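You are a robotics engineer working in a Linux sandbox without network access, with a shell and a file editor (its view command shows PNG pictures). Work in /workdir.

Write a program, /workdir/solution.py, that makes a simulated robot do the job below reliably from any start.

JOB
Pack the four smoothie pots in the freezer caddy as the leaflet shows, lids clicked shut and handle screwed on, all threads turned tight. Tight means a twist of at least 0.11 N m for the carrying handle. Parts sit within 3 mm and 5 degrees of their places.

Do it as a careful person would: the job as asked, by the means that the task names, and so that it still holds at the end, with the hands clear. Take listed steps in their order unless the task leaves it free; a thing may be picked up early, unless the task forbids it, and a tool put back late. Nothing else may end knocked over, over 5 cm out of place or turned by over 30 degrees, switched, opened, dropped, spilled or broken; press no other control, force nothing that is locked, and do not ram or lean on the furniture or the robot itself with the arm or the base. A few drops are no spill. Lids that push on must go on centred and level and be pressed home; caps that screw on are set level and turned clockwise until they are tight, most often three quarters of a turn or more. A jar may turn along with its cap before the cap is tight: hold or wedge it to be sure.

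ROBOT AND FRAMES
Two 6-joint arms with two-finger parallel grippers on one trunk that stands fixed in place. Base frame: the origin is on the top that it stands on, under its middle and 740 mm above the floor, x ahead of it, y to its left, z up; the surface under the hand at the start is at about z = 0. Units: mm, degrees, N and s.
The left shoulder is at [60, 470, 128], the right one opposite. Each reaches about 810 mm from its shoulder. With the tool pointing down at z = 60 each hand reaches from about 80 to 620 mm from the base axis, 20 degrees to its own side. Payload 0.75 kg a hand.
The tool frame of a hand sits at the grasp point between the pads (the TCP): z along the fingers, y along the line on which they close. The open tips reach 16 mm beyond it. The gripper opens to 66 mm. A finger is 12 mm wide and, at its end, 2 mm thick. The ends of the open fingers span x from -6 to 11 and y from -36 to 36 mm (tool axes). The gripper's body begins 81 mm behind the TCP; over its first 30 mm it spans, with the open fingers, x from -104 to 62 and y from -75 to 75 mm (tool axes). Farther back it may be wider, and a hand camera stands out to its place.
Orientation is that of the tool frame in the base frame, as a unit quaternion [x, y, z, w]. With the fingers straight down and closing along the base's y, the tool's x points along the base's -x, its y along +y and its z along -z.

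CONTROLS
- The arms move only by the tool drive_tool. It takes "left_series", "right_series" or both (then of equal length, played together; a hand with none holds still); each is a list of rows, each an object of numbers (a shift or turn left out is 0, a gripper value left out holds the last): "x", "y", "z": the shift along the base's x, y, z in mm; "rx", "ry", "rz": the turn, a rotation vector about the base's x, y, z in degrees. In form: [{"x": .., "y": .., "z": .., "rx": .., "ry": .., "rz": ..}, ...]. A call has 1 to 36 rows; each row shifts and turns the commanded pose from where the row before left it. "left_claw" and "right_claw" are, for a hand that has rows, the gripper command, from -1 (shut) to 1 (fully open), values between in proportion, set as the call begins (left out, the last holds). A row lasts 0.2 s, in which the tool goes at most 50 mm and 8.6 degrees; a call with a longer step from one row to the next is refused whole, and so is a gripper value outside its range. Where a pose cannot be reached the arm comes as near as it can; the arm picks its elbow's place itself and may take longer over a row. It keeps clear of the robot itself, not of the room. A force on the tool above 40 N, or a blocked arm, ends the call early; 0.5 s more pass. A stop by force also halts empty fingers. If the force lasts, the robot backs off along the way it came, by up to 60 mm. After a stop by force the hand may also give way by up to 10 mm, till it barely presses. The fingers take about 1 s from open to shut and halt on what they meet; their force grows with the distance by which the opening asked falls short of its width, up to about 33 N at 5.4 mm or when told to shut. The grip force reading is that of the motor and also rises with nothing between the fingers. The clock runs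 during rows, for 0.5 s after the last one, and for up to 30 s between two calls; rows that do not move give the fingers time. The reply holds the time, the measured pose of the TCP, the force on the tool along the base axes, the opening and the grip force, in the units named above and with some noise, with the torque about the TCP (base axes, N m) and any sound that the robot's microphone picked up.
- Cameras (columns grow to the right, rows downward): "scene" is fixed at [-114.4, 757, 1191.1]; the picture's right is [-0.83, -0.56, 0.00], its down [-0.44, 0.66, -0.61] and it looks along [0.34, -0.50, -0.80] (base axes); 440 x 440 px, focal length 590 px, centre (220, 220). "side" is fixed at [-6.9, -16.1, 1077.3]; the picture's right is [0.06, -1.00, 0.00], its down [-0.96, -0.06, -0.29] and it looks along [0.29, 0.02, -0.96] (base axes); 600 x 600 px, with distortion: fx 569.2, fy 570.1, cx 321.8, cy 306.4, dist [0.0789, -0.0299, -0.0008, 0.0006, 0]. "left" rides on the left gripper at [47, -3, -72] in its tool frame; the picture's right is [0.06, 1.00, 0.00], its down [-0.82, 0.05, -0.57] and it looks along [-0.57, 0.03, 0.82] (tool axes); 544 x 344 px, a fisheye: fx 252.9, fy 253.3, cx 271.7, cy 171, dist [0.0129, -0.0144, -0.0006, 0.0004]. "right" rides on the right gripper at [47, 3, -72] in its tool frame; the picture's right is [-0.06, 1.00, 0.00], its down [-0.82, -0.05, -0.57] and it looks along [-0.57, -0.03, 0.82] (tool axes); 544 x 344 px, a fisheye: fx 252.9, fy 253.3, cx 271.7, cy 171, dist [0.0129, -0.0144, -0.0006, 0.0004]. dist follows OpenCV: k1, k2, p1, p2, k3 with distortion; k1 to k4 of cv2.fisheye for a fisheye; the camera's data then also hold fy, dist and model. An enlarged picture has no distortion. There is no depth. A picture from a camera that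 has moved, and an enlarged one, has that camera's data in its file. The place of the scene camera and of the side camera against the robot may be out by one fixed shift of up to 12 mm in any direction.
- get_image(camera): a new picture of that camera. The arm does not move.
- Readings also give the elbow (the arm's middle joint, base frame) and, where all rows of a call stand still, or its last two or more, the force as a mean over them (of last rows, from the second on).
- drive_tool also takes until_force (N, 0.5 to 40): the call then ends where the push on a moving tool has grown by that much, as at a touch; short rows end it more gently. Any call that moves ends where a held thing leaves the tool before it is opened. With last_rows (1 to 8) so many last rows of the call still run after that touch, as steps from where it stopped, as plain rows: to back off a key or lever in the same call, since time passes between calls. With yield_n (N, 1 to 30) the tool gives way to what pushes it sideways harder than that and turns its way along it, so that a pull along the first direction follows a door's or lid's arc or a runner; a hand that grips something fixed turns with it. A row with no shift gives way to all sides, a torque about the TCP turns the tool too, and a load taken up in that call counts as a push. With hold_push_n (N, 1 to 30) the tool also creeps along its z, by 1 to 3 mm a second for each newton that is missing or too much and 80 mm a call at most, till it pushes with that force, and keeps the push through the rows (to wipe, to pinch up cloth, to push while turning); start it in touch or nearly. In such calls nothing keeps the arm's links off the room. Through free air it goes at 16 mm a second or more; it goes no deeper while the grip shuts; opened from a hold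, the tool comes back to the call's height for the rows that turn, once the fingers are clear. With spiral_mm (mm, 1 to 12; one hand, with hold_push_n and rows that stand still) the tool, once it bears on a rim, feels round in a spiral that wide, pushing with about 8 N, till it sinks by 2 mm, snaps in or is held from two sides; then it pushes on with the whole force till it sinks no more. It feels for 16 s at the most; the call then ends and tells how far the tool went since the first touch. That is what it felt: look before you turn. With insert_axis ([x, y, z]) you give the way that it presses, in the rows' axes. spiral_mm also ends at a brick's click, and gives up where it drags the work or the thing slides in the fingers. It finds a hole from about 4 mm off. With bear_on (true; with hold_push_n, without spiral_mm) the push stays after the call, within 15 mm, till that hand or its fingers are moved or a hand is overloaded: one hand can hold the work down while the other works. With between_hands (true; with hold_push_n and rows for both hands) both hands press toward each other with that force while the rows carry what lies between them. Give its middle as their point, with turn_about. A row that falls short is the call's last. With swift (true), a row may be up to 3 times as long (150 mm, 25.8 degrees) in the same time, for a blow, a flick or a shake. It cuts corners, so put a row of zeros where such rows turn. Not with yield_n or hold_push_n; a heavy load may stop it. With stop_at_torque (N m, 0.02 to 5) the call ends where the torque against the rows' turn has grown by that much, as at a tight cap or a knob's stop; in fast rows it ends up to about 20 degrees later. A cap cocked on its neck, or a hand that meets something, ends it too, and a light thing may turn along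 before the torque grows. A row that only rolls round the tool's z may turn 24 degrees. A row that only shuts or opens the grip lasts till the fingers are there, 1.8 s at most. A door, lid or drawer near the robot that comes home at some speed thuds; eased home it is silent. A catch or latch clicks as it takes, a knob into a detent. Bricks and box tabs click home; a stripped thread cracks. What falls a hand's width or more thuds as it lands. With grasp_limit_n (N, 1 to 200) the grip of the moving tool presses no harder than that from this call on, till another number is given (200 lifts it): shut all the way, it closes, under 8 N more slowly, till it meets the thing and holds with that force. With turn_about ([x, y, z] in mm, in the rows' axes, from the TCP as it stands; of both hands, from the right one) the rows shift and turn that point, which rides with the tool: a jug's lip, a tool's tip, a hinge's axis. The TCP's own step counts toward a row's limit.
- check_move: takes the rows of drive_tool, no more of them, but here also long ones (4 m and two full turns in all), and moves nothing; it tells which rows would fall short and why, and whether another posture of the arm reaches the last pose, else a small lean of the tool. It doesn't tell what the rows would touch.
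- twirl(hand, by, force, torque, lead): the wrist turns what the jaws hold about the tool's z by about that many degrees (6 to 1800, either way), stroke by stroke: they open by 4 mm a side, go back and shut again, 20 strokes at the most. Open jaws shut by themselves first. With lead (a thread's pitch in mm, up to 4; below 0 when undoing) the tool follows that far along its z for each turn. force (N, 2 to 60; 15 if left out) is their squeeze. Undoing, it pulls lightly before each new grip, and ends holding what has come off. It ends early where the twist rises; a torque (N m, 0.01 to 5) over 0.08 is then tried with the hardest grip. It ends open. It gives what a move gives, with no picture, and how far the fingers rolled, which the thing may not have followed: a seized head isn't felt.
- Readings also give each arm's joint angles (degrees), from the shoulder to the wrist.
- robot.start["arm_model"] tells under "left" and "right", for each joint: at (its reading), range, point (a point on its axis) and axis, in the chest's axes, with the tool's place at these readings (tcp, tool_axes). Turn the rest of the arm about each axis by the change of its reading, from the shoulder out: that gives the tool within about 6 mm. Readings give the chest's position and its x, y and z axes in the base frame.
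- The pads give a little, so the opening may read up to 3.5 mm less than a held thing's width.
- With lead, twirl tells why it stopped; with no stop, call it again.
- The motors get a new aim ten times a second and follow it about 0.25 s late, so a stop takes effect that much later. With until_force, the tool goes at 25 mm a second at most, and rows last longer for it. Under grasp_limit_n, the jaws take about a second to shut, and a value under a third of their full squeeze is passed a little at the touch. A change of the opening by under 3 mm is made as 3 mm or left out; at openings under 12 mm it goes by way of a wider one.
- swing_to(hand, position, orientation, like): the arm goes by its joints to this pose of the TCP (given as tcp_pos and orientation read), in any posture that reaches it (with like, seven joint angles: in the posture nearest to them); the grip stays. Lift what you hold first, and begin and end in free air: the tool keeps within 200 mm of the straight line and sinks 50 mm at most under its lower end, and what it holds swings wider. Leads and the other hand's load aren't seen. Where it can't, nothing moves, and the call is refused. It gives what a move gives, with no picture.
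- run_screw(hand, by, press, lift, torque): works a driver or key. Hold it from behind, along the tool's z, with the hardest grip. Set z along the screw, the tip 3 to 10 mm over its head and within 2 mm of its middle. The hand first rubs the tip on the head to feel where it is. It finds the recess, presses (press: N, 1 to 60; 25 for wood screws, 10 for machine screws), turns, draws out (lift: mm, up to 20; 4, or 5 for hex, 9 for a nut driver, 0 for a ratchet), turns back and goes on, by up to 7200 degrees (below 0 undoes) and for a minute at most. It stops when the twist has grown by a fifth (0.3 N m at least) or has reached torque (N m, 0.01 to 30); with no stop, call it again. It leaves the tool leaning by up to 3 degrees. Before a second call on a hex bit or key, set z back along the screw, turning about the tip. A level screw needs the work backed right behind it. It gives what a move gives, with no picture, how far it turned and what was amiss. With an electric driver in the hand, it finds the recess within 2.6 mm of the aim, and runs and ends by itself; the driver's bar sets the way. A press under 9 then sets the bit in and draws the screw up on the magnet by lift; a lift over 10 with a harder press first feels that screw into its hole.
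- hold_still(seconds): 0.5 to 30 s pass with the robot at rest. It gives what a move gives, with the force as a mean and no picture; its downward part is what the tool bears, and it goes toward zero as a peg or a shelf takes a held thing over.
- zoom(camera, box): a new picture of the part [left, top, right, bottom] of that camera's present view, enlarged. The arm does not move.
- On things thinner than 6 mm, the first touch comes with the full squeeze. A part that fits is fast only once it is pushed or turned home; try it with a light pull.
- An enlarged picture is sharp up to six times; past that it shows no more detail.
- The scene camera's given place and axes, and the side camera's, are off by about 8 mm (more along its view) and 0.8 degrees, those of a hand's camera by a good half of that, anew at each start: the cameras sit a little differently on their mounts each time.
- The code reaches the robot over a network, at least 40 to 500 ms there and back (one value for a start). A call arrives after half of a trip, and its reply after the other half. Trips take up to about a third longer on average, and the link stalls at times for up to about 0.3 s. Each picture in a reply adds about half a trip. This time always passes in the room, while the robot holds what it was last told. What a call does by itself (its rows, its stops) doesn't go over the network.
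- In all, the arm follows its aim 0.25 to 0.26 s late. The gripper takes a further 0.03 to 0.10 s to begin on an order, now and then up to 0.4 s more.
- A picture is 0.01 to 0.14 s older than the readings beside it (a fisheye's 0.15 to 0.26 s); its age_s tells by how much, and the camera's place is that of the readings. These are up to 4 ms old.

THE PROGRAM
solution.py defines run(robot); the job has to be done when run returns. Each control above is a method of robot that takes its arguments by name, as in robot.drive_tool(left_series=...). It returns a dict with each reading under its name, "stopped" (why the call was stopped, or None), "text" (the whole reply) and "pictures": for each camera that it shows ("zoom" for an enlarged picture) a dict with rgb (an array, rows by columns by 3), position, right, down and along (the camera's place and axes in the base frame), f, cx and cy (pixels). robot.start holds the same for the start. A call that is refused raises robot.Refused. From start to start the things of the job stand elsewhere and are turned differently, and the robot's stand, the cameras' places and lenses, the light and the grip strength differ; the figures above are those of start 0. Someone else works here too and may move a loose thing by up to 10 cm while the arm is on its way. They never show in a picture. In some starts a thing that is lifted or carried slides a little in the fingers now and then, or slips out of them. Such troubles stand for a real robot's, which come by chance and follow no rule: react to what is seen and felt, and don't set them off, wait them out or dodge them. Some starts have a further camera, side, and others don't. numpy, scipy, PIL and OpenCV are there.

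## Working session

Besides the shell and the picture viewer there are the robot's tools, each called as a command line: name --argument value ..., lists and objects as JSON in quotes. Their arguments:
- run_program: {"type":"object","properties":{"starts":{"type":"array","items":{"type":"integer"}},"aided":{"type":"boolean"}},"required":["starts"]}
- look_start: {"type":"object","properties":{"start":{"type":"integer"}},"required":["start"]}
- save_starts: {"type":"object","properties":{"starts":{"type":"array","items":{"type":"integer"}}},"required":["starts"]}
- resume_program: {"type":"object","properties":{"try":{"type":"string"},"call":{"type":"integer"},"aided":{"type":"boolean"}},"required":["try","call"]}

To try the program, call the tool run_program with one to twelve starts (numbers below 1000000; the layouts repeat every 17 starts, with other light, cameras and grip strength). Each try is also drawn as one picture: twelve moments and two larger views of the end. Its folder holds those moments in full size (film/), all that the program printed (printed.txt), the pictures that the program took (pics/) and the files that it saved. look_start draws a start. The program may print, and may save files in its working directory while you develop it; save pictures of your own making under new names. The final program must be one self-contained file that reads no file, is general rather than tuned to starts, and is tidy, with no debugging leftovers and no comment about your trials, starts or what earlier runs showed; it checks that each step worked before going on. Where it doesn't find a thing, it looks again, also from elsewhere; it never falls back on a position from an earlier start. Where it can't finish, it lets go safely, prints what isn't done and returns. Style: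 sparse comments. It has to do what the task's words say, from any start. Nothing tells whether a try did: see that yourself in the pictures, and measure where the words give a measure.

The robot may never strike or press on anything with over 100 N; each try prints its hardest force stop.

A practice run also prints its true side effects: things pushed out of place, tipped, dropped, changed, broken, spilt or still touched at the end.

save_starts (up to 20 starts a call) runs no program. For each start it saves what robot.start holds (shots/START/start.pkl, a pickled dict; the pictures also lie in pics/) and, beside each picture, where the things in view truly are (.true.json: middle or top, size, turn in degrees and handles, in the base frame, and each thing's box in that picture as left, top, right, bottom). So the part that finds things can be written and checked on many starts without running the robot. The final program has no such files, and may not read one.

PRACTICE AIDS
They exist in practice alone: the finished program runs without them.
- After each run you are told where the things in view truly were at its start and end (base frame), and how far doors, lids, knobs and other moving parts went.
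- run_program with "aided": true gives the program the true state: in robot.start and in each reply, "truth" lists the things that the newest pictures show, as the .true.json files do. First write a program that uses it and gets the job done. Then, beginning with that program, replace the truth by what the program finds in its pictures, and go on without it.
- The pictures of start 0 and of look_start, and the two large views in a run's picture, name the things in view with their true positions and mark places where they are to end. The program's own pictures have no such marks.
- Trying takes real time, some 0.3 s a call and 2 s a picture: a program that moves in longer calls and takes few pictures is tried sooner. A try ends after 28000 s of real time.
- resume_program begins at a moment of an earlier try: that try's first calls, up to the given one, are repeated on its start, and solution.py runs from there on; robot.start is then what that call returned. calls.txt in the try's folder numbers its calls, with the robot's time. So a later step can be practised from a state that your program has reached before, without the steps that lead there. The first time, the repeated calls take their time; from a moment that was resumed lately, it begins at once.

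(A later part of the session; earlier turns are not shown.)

run_program --starts '[51,52,53,54,55,56,57,58,59,60,61,62]'

```text
start 51: the program ran to its end; ended at 1776 s after 926 calls; force stops 0; side effects: none; picture: runs/041_start51/film.png
truly, at the start (base frame, mm): freezer caddy middle [251.0, 6.0, 24.0], turned -170.0 degrees; freezer pot middle [467.0, 333.0, 39.0], turned 172.0 degrees; frozen spinach block middle [237.0, -195.0, 19.0], turned -163.0 degrees; banana chunk middle [346.0, -229.0, 20.0], turned -16.0 degrees; freezer pot middle [440.0, 180.0, 39.0], turned -90.0 degrees; frozen carrot block middle [298.0, -317.0, 19.0], turned 88.0 degrees; mango cube middle [133.0, -161.0, 11.0], turned 3.0 degrees; freezer pot middle [350.0, 270.0, 39.0], turned -90.0 degrees; frozen raspberry block middle [467.0, -186.0, 19.0], turned -164.0 degrees; hulled strawberry middle [420.0, -296.0, 22.0], turned 130.0 degrees; freezer pot middle [350.0, 197.0, 39.0], turned 68.0 degrees; frozen blueberry block middle [437.0, -370.0, 16.0], turned -41.0 degrees; kiwi chunk middle [369.0, -340.0, 17.0], turned -179.0 degrees; pot lid middle [342.0, 385.0, 14.0], turned 6.0 degrees; pot lid middle [209.0, 365.0, 13.0], turned 175.0 degrees; pot lid middle [199.0, 265.0, 11.0], turned 100.0 degrees
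truly, at the end (base frame, mm): freezer caddy middle [251.0, 6.0, 24.0], turned -170.0 degrees; freezer pot middle [200.0, 43.0, 45.0], turned 159.0 degrees; frozen spinach block middle [301.0, -30.0, 29.0], turned -159.0 degrees; banana chunk middle [301.0, -29.0, 52.0], turned 4.0 degrees; freezer pot middle [215.0, -44.0, 45.0], turned -66.0 degrees; frozen carrot block middle [215.0, -44.0, 29.0], turned 125.0 degrees; mango cube middle [214.0, -44.0, 51.0], turned 10.0 degrees; freezer pot middle [287.0, 57.0, 45.0], turned -116.0 degrees; frozen raspberry block middle [287.0, 57.0, 29.0], turned -112.0 degrees; hulled strawberry middle [287.0, 57.0, 54.0], turned 123.0 degrees; freezer pot middle [302.0, -30.0, 45.0], turned 65.0 degrees; frozen blueberry block middle [201.0, 43.0, 29.0], turned -126.0 degrees; kiwi chunk middle [201.0, 44.0, 49.0], turned -129.0 degrees; pot lid middle [200.0, 43.0, 75.0], turned -10.0 degrees; pot lid middle [287.0, 57.0, 75.0], turned 146.0 degrees; pot lid middle [215.0, -44.0, 75.0], turned 67.0 degrees

start 52: the program ran to its end; ended at 2114 s after 973 calls; force stops 0; side effects: none; picture: runs/041_start52/film.png
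truly, at the start (base frame, mm): freezer caddy middle [358.0, -32.0, 24.0], turned -88.0 degrees; freezer pot middle [460.0, 249.0, 39.0], turned 92.0 degrees; frozen spinach block middle [342.0, -249.0, 19.0], turned -4.0 degrees; banana chunk middle [237.0, -264.0, 20.0], turned -149.0 degrees; freezer pot middle [417.0, 172.0, 39.0], turned -93.0 degrees; frozen carrot block middle [408.0, -186.0, 19.0], turned -58.0 degrees; mango cube middle [245.0, -214.0, 19.0], turned -138.0 degrees; freezer pot middle [263.0, 214.0, 39.0], turned 47.0 degrees; frozen raspberry block middle [267.0, -329.0, 19.0], turned 127.0 degrees; hulled strawberry middle [350.0, -365.0, 22.0], turned -90.0 degrees; freezer pot middle [350.0, 130.0, 39.0], turned -90.0 degrees; frozen blueberry block middle [428.0, -291.0, 19.0], turned -76.0 degrees; kiwi chunk middle [304.0, -393.0, 17.0], turned -105.0 degrees; pot lid middle [350.0, 310.0, 14.0], turned -90.0 degrees; pot lid middle [207.0, 376.0, 10.0], turned 52.0 degrees; pot lid middle [140.0, 188.0, 6.0], turned -111.0 degrees
truly, at the end (base frame, mm): freezer caddy middle [358.0, -31.0, 24.0], turned -88.0 degrees; freezer pot middle [316.0, -78.0, 45.0], turned 59.0 degrees; frozen spinach block middle [400.0, 12.0, 29.0], turned 10.0 degrees; banana chunk middle [399.0, 14.0, 52.0], turned -143.0 degrees; freezer pot middle [404.0, -75.0, 45.0], turned -172.0 degrees; frozen carrot block middle [404.0, -76.0, 29.0], turned -48.0 degrees; mango cube middle [404.0, -72.0, 51.0], turned -88.0 degrees; freezer pot middle [313.0, 12.0, 45.0], turned 58.0 degrees; frozen raspberry block middle [314.0, 11.0, 29.0], turned 155.0 degrees; hulled strawberry middle [313.0, 10.0, 54.0], turned -56.0 degrees; freezer pot middle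 [401.0, 14.0, 45.0], turned -134.0 degrees; frozen blueberry block middle [315.0, -77.0, 29.0], turned -44.0 degrees; kiwi chunk middle [316.0, -77.0, 49.0], turned -66.0 degrees; pot lid middle [313.0, 12.0, 75.0], turned -103.0 degrees; pot lid middle [316.0, -78.0, 75.0], turned -171.0 degrees; pot lid middle [404.0, -75.0, 75.0], turned -143.0 degrees

start 53: the program ran to its end; ended at 2060 s after 1127 calls; force stops 0; side effects: none; picture: runs/041_start53/film.png
truly, at the start (base frame, mm): freezer caddy middle [322.0, 50.0, 24.0], turned 5.0 degrees; freezer pot middle [480.0, 345.0, 39.0], turned -22.0 degrees; frozen spinach block middle [426.0, -192.0, 19.0], turned 58.0 degrees; banana chunk middle [327.0, -281.0, 20.0], turned -23.0 degrees; freezer pot middle [275.0, 330.0, 39.0], turned 111.0 degrees; frozen carrot block middle [479.0, -96.0, 17.0], turned -60.0 degrees; mango cube middle [275.0, -115.0, 19.0], turned -90.0 degrees; freezer pot middle [350.0, 320.0, 39.0], turned -90.0 degrees; frozen raspberry block middle [449.0, -258.0, 19.0], turned 100.0 degrees; hulled strawberry middle [374.0, -284.0, 22.0], turned -9.0 degrees; freezer pot middle [350.0, 230.0, 39.0], turned -90.0 degrees; frozen blueberry block middle [241.0, -269.0, 19.0], turned 83.0 degrees; kiwi chunk middle [349.0, -204.0, 17.0], turned -91.0 degrees; pot lid middle [384.0, 403.0, 14.0], turned -109.0 degrees; pot lid middle [231.0, 487.0, 6.0], turned -66.0 degrees; pot lid middle [74.0, 309.0, 6.0], turned -51.0 degrees
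truly, at the end (base frame, mm): freezer caddy middle [322.0, 50.0, 24.0], turned 5.0 degrees; freezer pot middle [369.0, 10.0, 45.0], turned -25.0 degrees; frozen spinach block middle [275.0, 90.0, 29.0], turned 50.0 degrees; banana chunk middle [274.0, 91.0, 52.0], turned 11.0 degrees; freezer pot middle [281.0, 3.0, 45.0], turned 80.0 degrees; frozen carrot block middle [362.0, 98.0, 29.0], turned 57.0 degrees; mango cube middle [361.0, 98.0, 51.0], turned 95.0 degrees; freezer pot middle [362.0, 99.0, 45.0], turned -94.0 degrees; frozen raspberry block middle [282.0, 3.0, 29.0], turned 136.0 degrees; hulled strawberry middle [282.0, 2.0, 54.0], turned 29.0 degrees; freezer pot middle [274.0, 90.0, 45.0], turned -91.0 degrees; frozen blueberry block middle [369.0, 10.0, 29.0], turned 88.0 degrees; kiwi chunk middle [369.0, 11.0, 49.0], turned -78.0 degrees; pot lid middle [362.0, 99.0, 75.0], turned -149.0 degrees; pot lid middle [369.0, 10.0, 75.0], turned 112.0 degrees; pot lid middle [281.0, 3.0, 75.0], turned -110.0 degrees

start 54: the program ran to its end; ended at 1802 s after 976 calls; force stops 0; side effects: none; picture: runs/041_start54/film.png
truly, at the start (base frame, mm): freezer caddy middle [348.0, 46.0, 24.0], turned -90.0 degrees; freezer pot middle [481.0, 326.0, 39.0], turned -93.0 degrees; frozen spinach block middle [423.0, -117.0, 19.0], turned 66.0 degrees; banana chunk middle [337.0, -297.0, 20.0], turned -170.0 degrees; freezer pot middle [440.0, 230.0, 39.0], turned -90.0 degrees; frozen carrot block middle [263.0, -315.0, 18.0], turned -126.0 degrees; mango cube middle [119.0, -86.0, 11.0], turned 70.0 degrees; freezer pot middle [350.0, 320.0, 39.0], turned -90.0 degrees; frozen raspberry block middle [275.0, -190.0,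 19.0], turned -90.0 degrees; hulled strawberry middle [218.0, -185.0, 17.0], turned 169.0 degrees; freezer pot middle [350.0, 230.0, 39.0], turned -90.0 degrees; frozen blueberry block middle [417.0, -303.0, 19.0], turned 86.0 degrees; kiwi chunk middle [336.0, -118.0, 17.0], turned 172.0 degrees; pot lid middle [350.0, 410.0, 14.0], turned -90.0 degrees; pot lid middle [240.0, 441.0, 14.0], turned 153.0 degrees; pot lid middle [260.0, 320.0, 14.0], turned -90.0 degrees
truly, at the end (base frame, mm): freezer caddy middle [348.0, 46.0, 24.0], turned -90.0 degrees; freezer pot middle [304.0, 2.0, 45.0], turned -157.0 degrees; frozen spinach block middle [391.0, 89.0, 29.0], turned 122.0 degrees; banana chunk middle [392.0, 89.0, 52.0], turned 14.0 degrees; freezer pot middle [392.0, 2.0, 45.0], turned -111.0 degrees; frozen carrot block middle [392.0, 2.0, 29.0], turned -21.0 degrees; mango cube middle [392.0, 1.0, 51.0], turned 91.0 degrees; freezer pot middle [303.0, 90.0, 45.0], turned -99.0 degrees; frozen raspberry block middle [303.0, 90.0, 29.0], turned -36.0 degrees; hulled strawberry middle [303.0, 90.0, 54.0], turned -66.0 degrees; freezer pot middle [391.0, 91.0, 45.0], turned -100.0 degrees; frozen blueberry block middle [304.0, 2.0, 29.0], turned 124.0 degrees; kiwi chunk middle [304.0, 2.0, 49.0], turned 180.0 degrees; pot lid middle [303.0, 90.0, 75.0], turned -116.0 degrees; pot lid middle [304.0, 2.0, 75.0], turned 120.0 degrees; pot lid middle [392.0, 2.0, 75.0], turned -110.0 degrees

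start 55: the program ran to its end; ended at 1862 s after 967 calls; force stops 0; side effects: none; picture: runs/041_start55/film.png
truly, at the start (base frame, mm): freezer caddy middle [348.0, 15.0, 24.0], turned -4.0 degrees; freezer pot middle [411.0, 297.0, 39.0], turned 166.0 degrees; frozen spinach block middle [234.0, -350.0, 19.0], turned 39.0 degrees; banana chunk middle [353.0, -224.0, 20.0], turned 101.0 degrees; freezer pot middle [390.0, 180.0, 39.0], turned -90.0 degrees; frozen carrot block middle [427.0, -261.0, 17.0], turned 173.0 degrees; mango cube middle [170.0, -166.0, 16.0], turned -144.0 degrees; freezer pot middle [316.0, 252.0, 39.0], turned 5.0 degrees; frozen raspberry block middle [170.0, -243.0, 16.0], turned 98.0 degrees; hulled strawberry middle [350.0, -274.0, 22.0], turned 66.0 degrees; freezer pot middle [300.0, 180.0, 39.0], turned -90.0 degrees; frozen blueberry block middle [409.0, -368.0, 17.0], turned -78.0 degrees; kiwi chunk middle [277.0, -183.0, 17.0], turned 156.0 degrees; pot lid middle [300.0, 360.0, 14.0], turned -90.0 degrees; pot lid middle [18.0, 254.0, 6.0], turned 15.0 degrees; pot lid middle [210.0, 270.0, 14.0], turned -90.0 degrees
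truly, at the end (base frame, mm): freezer caddy middle [349.0, 15.0, 24.0], turned -4.0 degrees; freezer pot middle [389.0, -33.0, 45.0], turned 95.0 degrees; frozen spinach block middle [307.0, 62.0, 29.0], turned 72.0 degrees; banana chunk middle [309.0, 62.0, 52.0], turned 88.0 degrees; freezer pot middle [395.0, 56.0, 45.0], turned -40.0 degrees; frozen carrot block middle [396.0, 57.0, 29.0], turned 113.0 degrees; mango cube middle [394.0, 57.0, 51.0], turned -94.0 degrees; freezer pot middle [302.0, -25.0, 45.0], turned -18.0 degrees; frozen raspberry block middle [302.0, -25.0, 29.0], turned 61.0 degrees; hulled strawberry middle [303.0, -25.0, 54.0], turned 98.0 degrees; freezer pot middle [308.0, 63.0, 45.0], turned -20.0 degrees; frozen blueberry block middle [388.0, -33.0, 29.0], turned -9.0 degrees; kiwi chunk middle [387.0, -33.0, 49.0], turned 154.0 degrees; pot lid middle [302.0, -25.0, 75.0], turned -128.0 degrees; pot lid middle [389.0, -33.0, 75.0], turned -162.0 degrees; pot lid middle [395.0, 56.0, 75.0], turned -89.0 degrees

start 56: the program ran to its end; ended at 2130 s after 1345 calls; force stops 0; side effects: none; picture: runs/041_start56/film.png
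truly, at the start (base frame, mm): freezer caddy middle [209.0, 8.0, 24.0], turned 178.0 degrees; freezer pot middle [391.0, 246.0, 39.0], turned 144.0 degrees; frozen spinach block middle [382.0, -140.0, 19.0], turned 99.0 degrees; banana chunk middle [313.0, -233.0, 20.0], turned -77.0 degrees; freezer pot middle [374.0, 162.0, 39.0], turned 1.0 degrees; frozen carrot block middle [303.0, -312.0, 19.0], turned -63.0 degrees; mango cube middle [225.0, -165.0, 19.0], turned -90.0 degrees; freezer pot middle [221.0, 383.0, 39.0], turned -179.0 degrees; frozen raspberry block middle [298.0, -170.0, 19.0], turned -32.0 degrees; hulled strawberry middle [243.0, -311.0, 22.0], turned -17.0 degrees; freezer pot middle [300.0, 180.0, 39.0], turned -90.0 degrees; frozen blueberry block middle [401.0, -341.0, 19.0], turned 5.0 degrees; kiwi chunk middle [169.0, -251.0, 14.0], turned 92.0 degrees; pot lid middle [319.0, 368.0, 14.0], turned -118.0 degrees; pot lid middle [55.0, 305.0, 6.0], turned -12.0 degrees; pot lid middle [210.0, 270.0, 14.0], turned -90.0 degrees
truly, at the end (base frame, mm): freezer caddy middle [209.0, 8.0, 24.0], turned 178.0 degrees; freezer pot middle [254.0, 50.0, 45.0], turned 113.0 degrees; frozen spinach block middle [250.0, -37.0, 29.0], turned 98.0 degrees; banana chunk middle [250.0, -37.0, 52.0], turned -53.0 degrees; freezer pot middle [163.0, -34.0, 45.0], turned 24.0 degrees; frozen carrot block middle [163.0, -34.0, 29.0], turned -22.0 degrees; mango cube middle [162.0, -35.0, 51.0], turned -93.0 degrees; freezer pot middle [166.0, 54.0, 45.0], turned 74.0 degrees; frozen raspberry block middle [254.0, 51.0, 29.0], turned -34.0 degrees; hulled strawberry middle [254.0, 52.0, 54.0], turned 8.0 degrees; freezer pot middle [250.0, -37.0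, 45.0], turned -109.0 degrees; frozen blueberry block middle [165.0, 54.0, 29.0], turned 65.0 degrees; kiwi chunk middle [165.0, 54.0, 49.0], turned 69.0 degrees; pot lid middle [166.0, 54.0, 75.0], turned -173.0 degrees; pot lid middle [254.0, 50.0, 75.0], turned 15.0 degrees; pot lid middle [163.0, -34.0, 75.0], turned -156.0 degrees

start 57: the program ran to its end; ended at 1842 s after 931 calls; force stops 0; side effects: none; picture: runs/041_start57/film.png
truly, at the start (base frame, mm): freezer caddy middle [354.0, -44.0, 24.0], turned -84.0 degrees; freezer pot middle [473.0, 164.0, 39.0], turned -91.0 degrees; frozen spinach block middle [224.0, -384.0, 17.0], turned -98.0 degrees; banana chunk middle [499.0, -345.0, 14.0], turned -91.0 degrees; freezer pot middle [264.0, 215.0, 39.0], turned 143.0 degrees; frozen carrot block middle [404.0, -386.0, 19.0], turned 50.0 degrees; mango cube middle [200.0, -221.0, 11.0], turned -136.0 degrees; freezer pot middle [350.0, 220.0, 39.0], turned -90.0 degrees; frozen raspberry block middle [274.0, -264.0, 19.0], turned -44.0 degrees; hulled strawberry middle [297.0, -354.0, 22.0], turned -23.0 degrees; freezer pot middle [374.0, 116.0, 39.0], turned 51.0 degrees; frozen blueberry block middle [477.0, -417.0, 16.0], turned 68.0 degrees; kiwi chunk middle [371.0, -301.0, 17.0], turned 21.0 degrees; pot lid middle [350.0, 310.0, 14.0], turned -90.0 degrees; pot lid middle [253.0, 399.0, 6.0], turned -144.0 degrees; pot lid middle [134.0, 179.0, 6.0], turned 79.0 degrees
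truly, at the end (base frame, mm): freezer caddy middle [354.0, -44.0, 24.0], turned -84.0 degrees; freezer pot middle [401.0, -83.0, 45.0], turned -133.0 degrees; frozen spinach block middle [392.0, 5.0, 29.0], turned -117.0 degrees; freezer pot middle [305.0, -4.0, 45.0], turned 132.0 degrees; frozen carrot block middle [401.0, -84.0, 29.0], turned 85.0 degrees; mango cube middle [402.0, -84.0, 51.0], turned -174.0 degrees; freezer pot middle [314.0, -93.0, 45.0], turned -116.0 degrees; frozen raspberry block middle [304.0, -5.0, 29.0], turned -26.0 degrees; hulled strawberry middle [305.0, -4.0, 54.0], turned 14.0 degrees; freezer pot middle [392.0, 5.0, 45.0], turned 44.0 degrees; frozen blueberry block middle [315.0, -92.0, 29.0], turned 127.0 degrees; kiwi chunk middle [313.0, -92.0, 49.0], turned 48.0 degrees; pot lid middle [305.0, -4.0, 75.0], turned -164.0 degrees; pot lid middle [314.0, -93.0, 75.0], turned 30.0 degrees; pot lid middle [401.0, -83.0, 75.0], turned 43.0 degrees; pot lid middle [392.0, 5.0, 75.0], turned -85.0 degrees

start 58: the program ran to its end; ended at 1851 s after 941 calls; force stops 0; side effects: none; picture: runs/041_start58/film.png
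truly, at the start (base frame, mm): freezer caddy middle [374.0, -49.0, 24.0], turned -96.0 degrees; freezer pot middle [482.0, 266.0, 39.0], turned 76.0 degrees; frozen spinach block middle [276.0, -387.0, 19.0], turned -90.0 degrees; banana chunk middle [483.0, -399.0, 16.0], turned 131.0 degrees; freezer pot middle [421.0, 147.0, 39.0], turned 100.0 degrees; frozen carrot block middle [478.0, -227.0, 17.0], turned -82.0 degrees; mango cube middle [237.0, -214.0, 19.0], turned -150.0 degrees; freezer pot middle [350.0, 220.0, 39.0], turned -90.0 degrees; frozen raspberry block middle [482.0, -301.0, 16.0], turned 91.0 degrees; hulled strawberry middle [410.0, -324.0, 22.0], turned 51.0 degrees; freezer pot middle [350.0, 130.0, 39.0], turned -90.0 degrees; frozen blueberry block middle [344.0, -289.0, 19.0], turned -167.0 degrees; kiwi chunk middle [395.0, -201.0, 17.0], turned -15.0 degrees; pot lid middle [372.0, 299.0, 14.0], turned 171.0 degrees; pot lid middle [202.0, 330.0, 12.0], turned 85.0 degrees; pot lid middle [202.0, 239.0, 12.0], turned 121.0 degrees
truly, at the end (base frame, mm): freezer caddy middle [374.0, -49.0, 24.0], turned -96.0 degrees; freezer pot middle [325.0, -88.0, 45.0], turned 96.0 degrees; frozen spinach block middle [421.0, -11.0, 29.0], turned -63.0 degrees; banana chunk middle [421.0, -10.0, 52.0], turned -171.0 degrees; freezer pot middle [421.0, -10.0, 45.0], turned 48.0 degrees; frozen carrot block middle [412.0, -97.0, 29.0], turned 147.0 degrees; mango cube middle [412.0, -98.0, 51.0], turned -96.0 degrees; freezer pot middle [334.0, 0.0, 45.0], turned -92.0 degrees; frozen raspberry block middle [334.0, 0.0, 29.0], turned 167.0 degrees; freezer pot middle [412.0, -97.0, 45.0], turned -107.0 degrees; frozen blueberry block middle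 [325.0, -88.0, 29.0], turned -145.0 degrees; kiwi chunk middle [325.0, -87.0, 49.0], turned -20.0 degrees; pot lid middle [334.0, 0.0, 75.0], turned 58.0 degrees; pot lid middle [325.0, -88.0, 75.0], turned -129.0 degrees; pot lid middle [412.0, -97.0, 75.0], turned -86.0 degrees; pot lid middle [421.0, -10.0, 75.0], turned -83.0 degrees

start 59: the program ran to its end; ended at 1638 s after 960 calls; force stops 0; side effects: none; picture: runs/041_start59/film.png
truly, at the start (base frame, mm): freezer caddy middle [378.0, 62.0, 24.0], turned -90.0 degrees; freezer pot middle [467.0, 343.0, 39.0], turned -29.0 degrees; frozen spinach block middle [459.0, -239.0, 19.0], turned 23.0 degrees; banana chunk middle [458.0, -127.0, 20.0], turned 69.0 degrees; freezer pot middle [461.0, 242.0, 39.0], turned -36.0 degrees; frozen carrot block middle [242.0, -285.0, 19.0], turned -39.0 degrees; mango cube middle [275.0, -115.0, 19.0], turned -90.0 degrees; freezer pot middle [327.0, 327.0, 39.0], turned 114.0 degrees; frozen raspberry block middle [343.0, -318.0, 17.0], turned 46.0 degrees; hulled strawberry middle [377.0, -242.0, 22.0], turned 99.0 degrees; freezer pot middle [366.0, 235.0, 39.0], turned 24.0 degrees; frozen blueberry block middle [270.0, -180.0, 19.0], turned -164.0 degrees; kiwi chunk middle [403.0, -99.0, 17.0], turned 63.0 degrees; pot lid middle [350.0, 410.0, 14.0], turned -90.0 degrees; pot lid middle [217.0, 489.0, 6.0], turned -98.0 degrees; pot lid middle [229.0, 361.0, 14.0], turned -141.0 degrees
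truly, at the end (base frame, mm): freezer caddy middle [390.0, 50.0, 24.0], turned -90.0 degrees; freezer pot middle [345.0, 8.0, 45.0], turned 29.0 degrees; frozen spinach block middle [433.0, 94.0, 29.0], turned -71.0 degrees; banana chunk middle [432.0, 95.0, 52.0], turned 29.0 degrees; freezer pot middle [433.0, 7.0, 45.0], turned -78.0 degrees; frozen carrot block middle [433.0, 7.0, 29.0], turned -28.0 degrees; mango cube middle [433.0, 8.0, 51.0], turned -90.0 degrees; freezer pot middle [347.0, 96.0, 45.0], turned 110.0 degrees; frozen raspberry block middle [346.0, 94.0, 29.0], turned -16.0 degrees; hulled strawberry middle [347.0, 94.0, 54.0], turned -28.0 degrees; freezer pot middle [433.0, 94.0, 45.0], turned 10.0 degrees; frozen blueberry block middle [345.0, 7.0, 29.0], turned -158.0 degrees; kiwi chunk middle [345.0, 9.0, 49.0], turned 76.0 degrees; pot lid middle [347.0, 96.0, 75.0], turned -133.0 degrees; pot lid middle [345.0, 8.0, 75.0], turned -139.0 degrees; pot lid middle [433.0, 7.0, 75.0], turned -160.0 degrees

start 60: the program ran to its end; ended at 2110 s after 981 calls; force stops 0; side effects: none; picture: runs/041_start60/film.png
truly, at the start (base frame, mm): freezer caddy middle [208.0, 11.0, 24.0], turned -179.0 degrees; freezer pot middle [434.0, 281.0, 39.0], turned -136.0 degrees; frozen spinach block middle [230.0, -299.0, 19.0], turned -15.0 degrees; banana chunk middle [385.0, -224.0, 20.0], turned -121.0 degrees; freezer pot middle [390.0, 180.0, 39.0], turned -90.0 degrees; frozen carrot block middle [398.0, -110.0, 16.0], turned -13.0 degrees; mango cube middle [155.0, -175.0, 11.0], turned -49.0 degrees; freezer pot middle [300.0, 270.0, 39.0], turned -90.0 degrees; frozen raspberry block middle [290.0, -231.0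, 19.0], turned 109.0 degrees; hulled strawberry middle [318.0, -399.0, 10.0], turned -159.0 degrees; freezer pot middle [300.0, 180.0, 39.0], turned -90.0 degrees; frozen blueberry block middle [300.0, -139.0, 19.0], turned -140.0 degrees; kiwi chunk middle [211.0, -199.0, 17.0], turned -76.0 degrees; pot lid middle [325.0, 379.0, 14.0], turned -4.0 degrees; pot lid middle [47.0, 318.0, 6.0], turned 146.0 degrees; pot lid middle [210.0, 270.0, 14.0], turned -90.0 degrees
truly, at the end (base frame, mm): freezer caddy middle [208.0, 11.0, 24.0], turned -179.0 degrees; freezer pot middle [163.0, 55.0, 45.0], turned 56.0 degrees; frozen spinach block middle [253.0, -32.0, 29.0], turned 6.0 degrees; banana chunk middle [252.0, -31.0, 52.0], turned -111.0 degrees; freezer pot middle [164.0, -33.0, 45.0], turned -67.0 degrees; frozen carrot block middle [163.0, -33.0, 29.0], turned -116.0 degrees; mango cube middle [163.0, -33.0, 51.0], turned -90.0 degrees; freezer pot middle [251.0, 56.0, 45.0], turned -116.0 degrees; frozen raspberry block middle [251.0, 56.0, 29.0], turned 133.0 degrees; hulled strawberry middle [251.0, 56.0, 54.0], turned 146.0 degrees; freezer pot middle [252.0, -32.0, 45.0], turned -108.0 degrees; frozen blueberry block middle [163.0, 54.0, 29.0], turned -115.0 degrees; kiwi chunk middle [163.0, 54.0, 49.0], turned -57.0 degrees; pot lid middle [163.0, 55.0, 75.0], turned -20.0 degrees; pot lid middle [251.0, 56.0, 75.0], turned 174.0 degrees; pot lid middle [164.0, -33.0, 75.0], turned 5.0 degrees

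start 61: the program ran to its end; ended at 1858 s after 998 calls; force stops 0; side effects: none; picture: runs/041_start61/film.png
truly, at the start (base frame, mm): freezer caddy middle [359.0, 60.0, 24.0], turned -96.0 degrees; freezer pot middle [440.0, 320.0, 39.0], turned -90.0 degrees; frozen spinach block middle [251.0, -127.0, 19.0], turned 31.0 degrees; banana chunk middle [237.0, -291.0, 20.0], turned -106.0 degrees; freezer pot middle [440.0, 230.0, 39.0], turned -90.0 degrees; frozen carrot block middle [358.0, -219.0, 19.0], turned -116.0 degrees; mango cube middle [144.0, -123.0, 11.0], turned -21.0 degrees; freezer pot middle [350.0, 320.0, 39.0], turned -90.0 degrees; frozen raspberry block middle [217.0, -229.0, 16.0], turned 69.0 degrees; hulled strawberry middle [338.0, -308.0, 22.0], turned 53.0 degrees; freezer pot middle [350.0, 230.0, 39.0], turned -90.0 degrees; frozen blueberry block middle [421.0, -226.0, 19.0], turned 3.0 degrees; kiwi chunk middle [318.0, -119.0, 17.0], turned 52.0 degrees; pot lid middle [350.0, 410.0, 14.0], turned -90.0 degrees; pot lid middle [227.0, 498.0, 6.0], turned 137.0 degrees; pot lid middle [202.0, 316.0, 12.0], turned -163.0 degrees
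truly, at the end (base frame, mm): freezer caddy middle [359.0, 60.0, 24.0], turned -96.0 degrees; freezer pot middle [310.0, 21.0, 45.0], turned 151.0 degrees; frozen spinach block middle [407.0, 100.0, 29.0], turned 36.0 degrees; banana chunk middle [407.0, 100.0, 52.0], turned 125.0 degrees; freezer pot middle [406.0, 100.0, 45.0], turned -3.0 degrees; frozen carrot block middle [398.0, 13.0, 29.0], turned -101.0 degrees; mango cube middle [398.0, 13.0, 51.0], turned -6.0 degrees; freezer pot middle [319.0, 107.0, 45.0], turned -97.0 degrees; frozen raspberry block middle [319.0, 107.0, 29.0], turned 84.0 degrees; hulled strawberry middle [319.0, 108.0, 54.0], turned -78.0 degrees; freezer pot middle [398.0, 12.0, 45.0], turned -82.0 degrees; frozen blueberry block middle [311.0, 20.0, 29.0], turned 33.0 degrees; kiwi chunk middle [310.0, 20.0, 49.0], turned 63.0 degrees; pot lid middle [319.0, 107.0, 75.0], turned -132.0 degrees; pot lid middle [310.0, 21.0, 75.0], turned -15.0 degrees; pot lid middle [398.0, 12.0, 75.0], turned -47.0 degrees

start 62: the program ran to its end; ended at 1920 s after 1106 calls; force stops 2, the hardest at 40 N; side effects: none; picture: runs/041_start62/film.png
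truly, at the start (base frame, mm): freezer caddy middle [372.0, -41.0, 24.0], turned -95.0 degrees; freezer pot middle [424.0, 225.0, 39.0], turned 117.0 degrees; frozen spinach block middle [290.0, -241.0, 19.0], turned 136.0 degrees; banana chunk middle [431.0, -272.0, 20.0], turned 7.0 degrees; freezer pot middle [413.0, 136.0, 39.0], turned -89.0 degrees; frozen carrot block middle [469.0, -200.0, 19.0], turned 96.0 degrees; mango cube middle [191.0, -218.0, 11.0], turned -92.0 degrees; freezer pot middle [350.0, 220.0, 39.0], turned -90.0 degrees; frozen raspberry block middle [241.0, -326.0, 19.0], turned 110.0 degrees; hulled strawberry middle [324.0, -370.0, 22.0], turned 169.0 degrees; freezer pot middle [323.0, 121.0, 39.0], turned 9.0 degrees; frozen blueberry block middle [481.0, -344.0, 16.0], turned 8.0 degrees; kiwi chunk middle [351.0, -238.0, 17.0], turned -9.0 degrees; pot lid middle [350.0, 310.0, 14.0], turned -90.0 degrees; pot lid middle [249.0, 344.0, 14.0], turned -10.0 degrees; pot lid middle [128.0, 268.0, 6.0], turned 75.0 degrees
truly, at the end (base frame, mm): freezer caddy middle [372.0, -41.0, 24.0], turned -95.0 degrees; freezer pot middle [324.0, -81.0, 45.0], turned 90.0 degrees; frozen spinach block middle [420.0, -2.0, 29.0], turned 143.0 degrees; freezer pot middle [420.0, -2.0, 45.0], turned -38.0 degrees; frozen carrot block middle [412.0, -89.0, 29.0], turned 49.0 degrees; mango cube middle [412.0, -90.0, 51.0], turned -95.0 degrees; freezer pot middle [332.0, 7.0, 45.0], turned -169.0 degrees; frozen raspberry block middle [332.0, 7.0, 29.0], turned 133.0 degrees; freezer pot middle [411.0, -89.0, 45.0], turned -10.0 degrees; frozen blueberry block middle [323.0, -81.0, 29.0], turned 80.0 degrees; kiwi chunk middle [325.0,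 -82.0, 49.0], turned 10.0 degrees; pot lid middle [411.0, -89.0, 75.0], turned -2.0 degrees; pot lid middle [324.0, -81.0, 75.0], turned -2.0 degrees; pot lid middle [332.0, 7.0, 75.0], turned 87.0 degrees; pot lid middle [420.0, -2.0, 75.0], turned 100.0 degrees; carrying handle middle [372.0, -41.0, 86.0], turned -92.0 degrees
```

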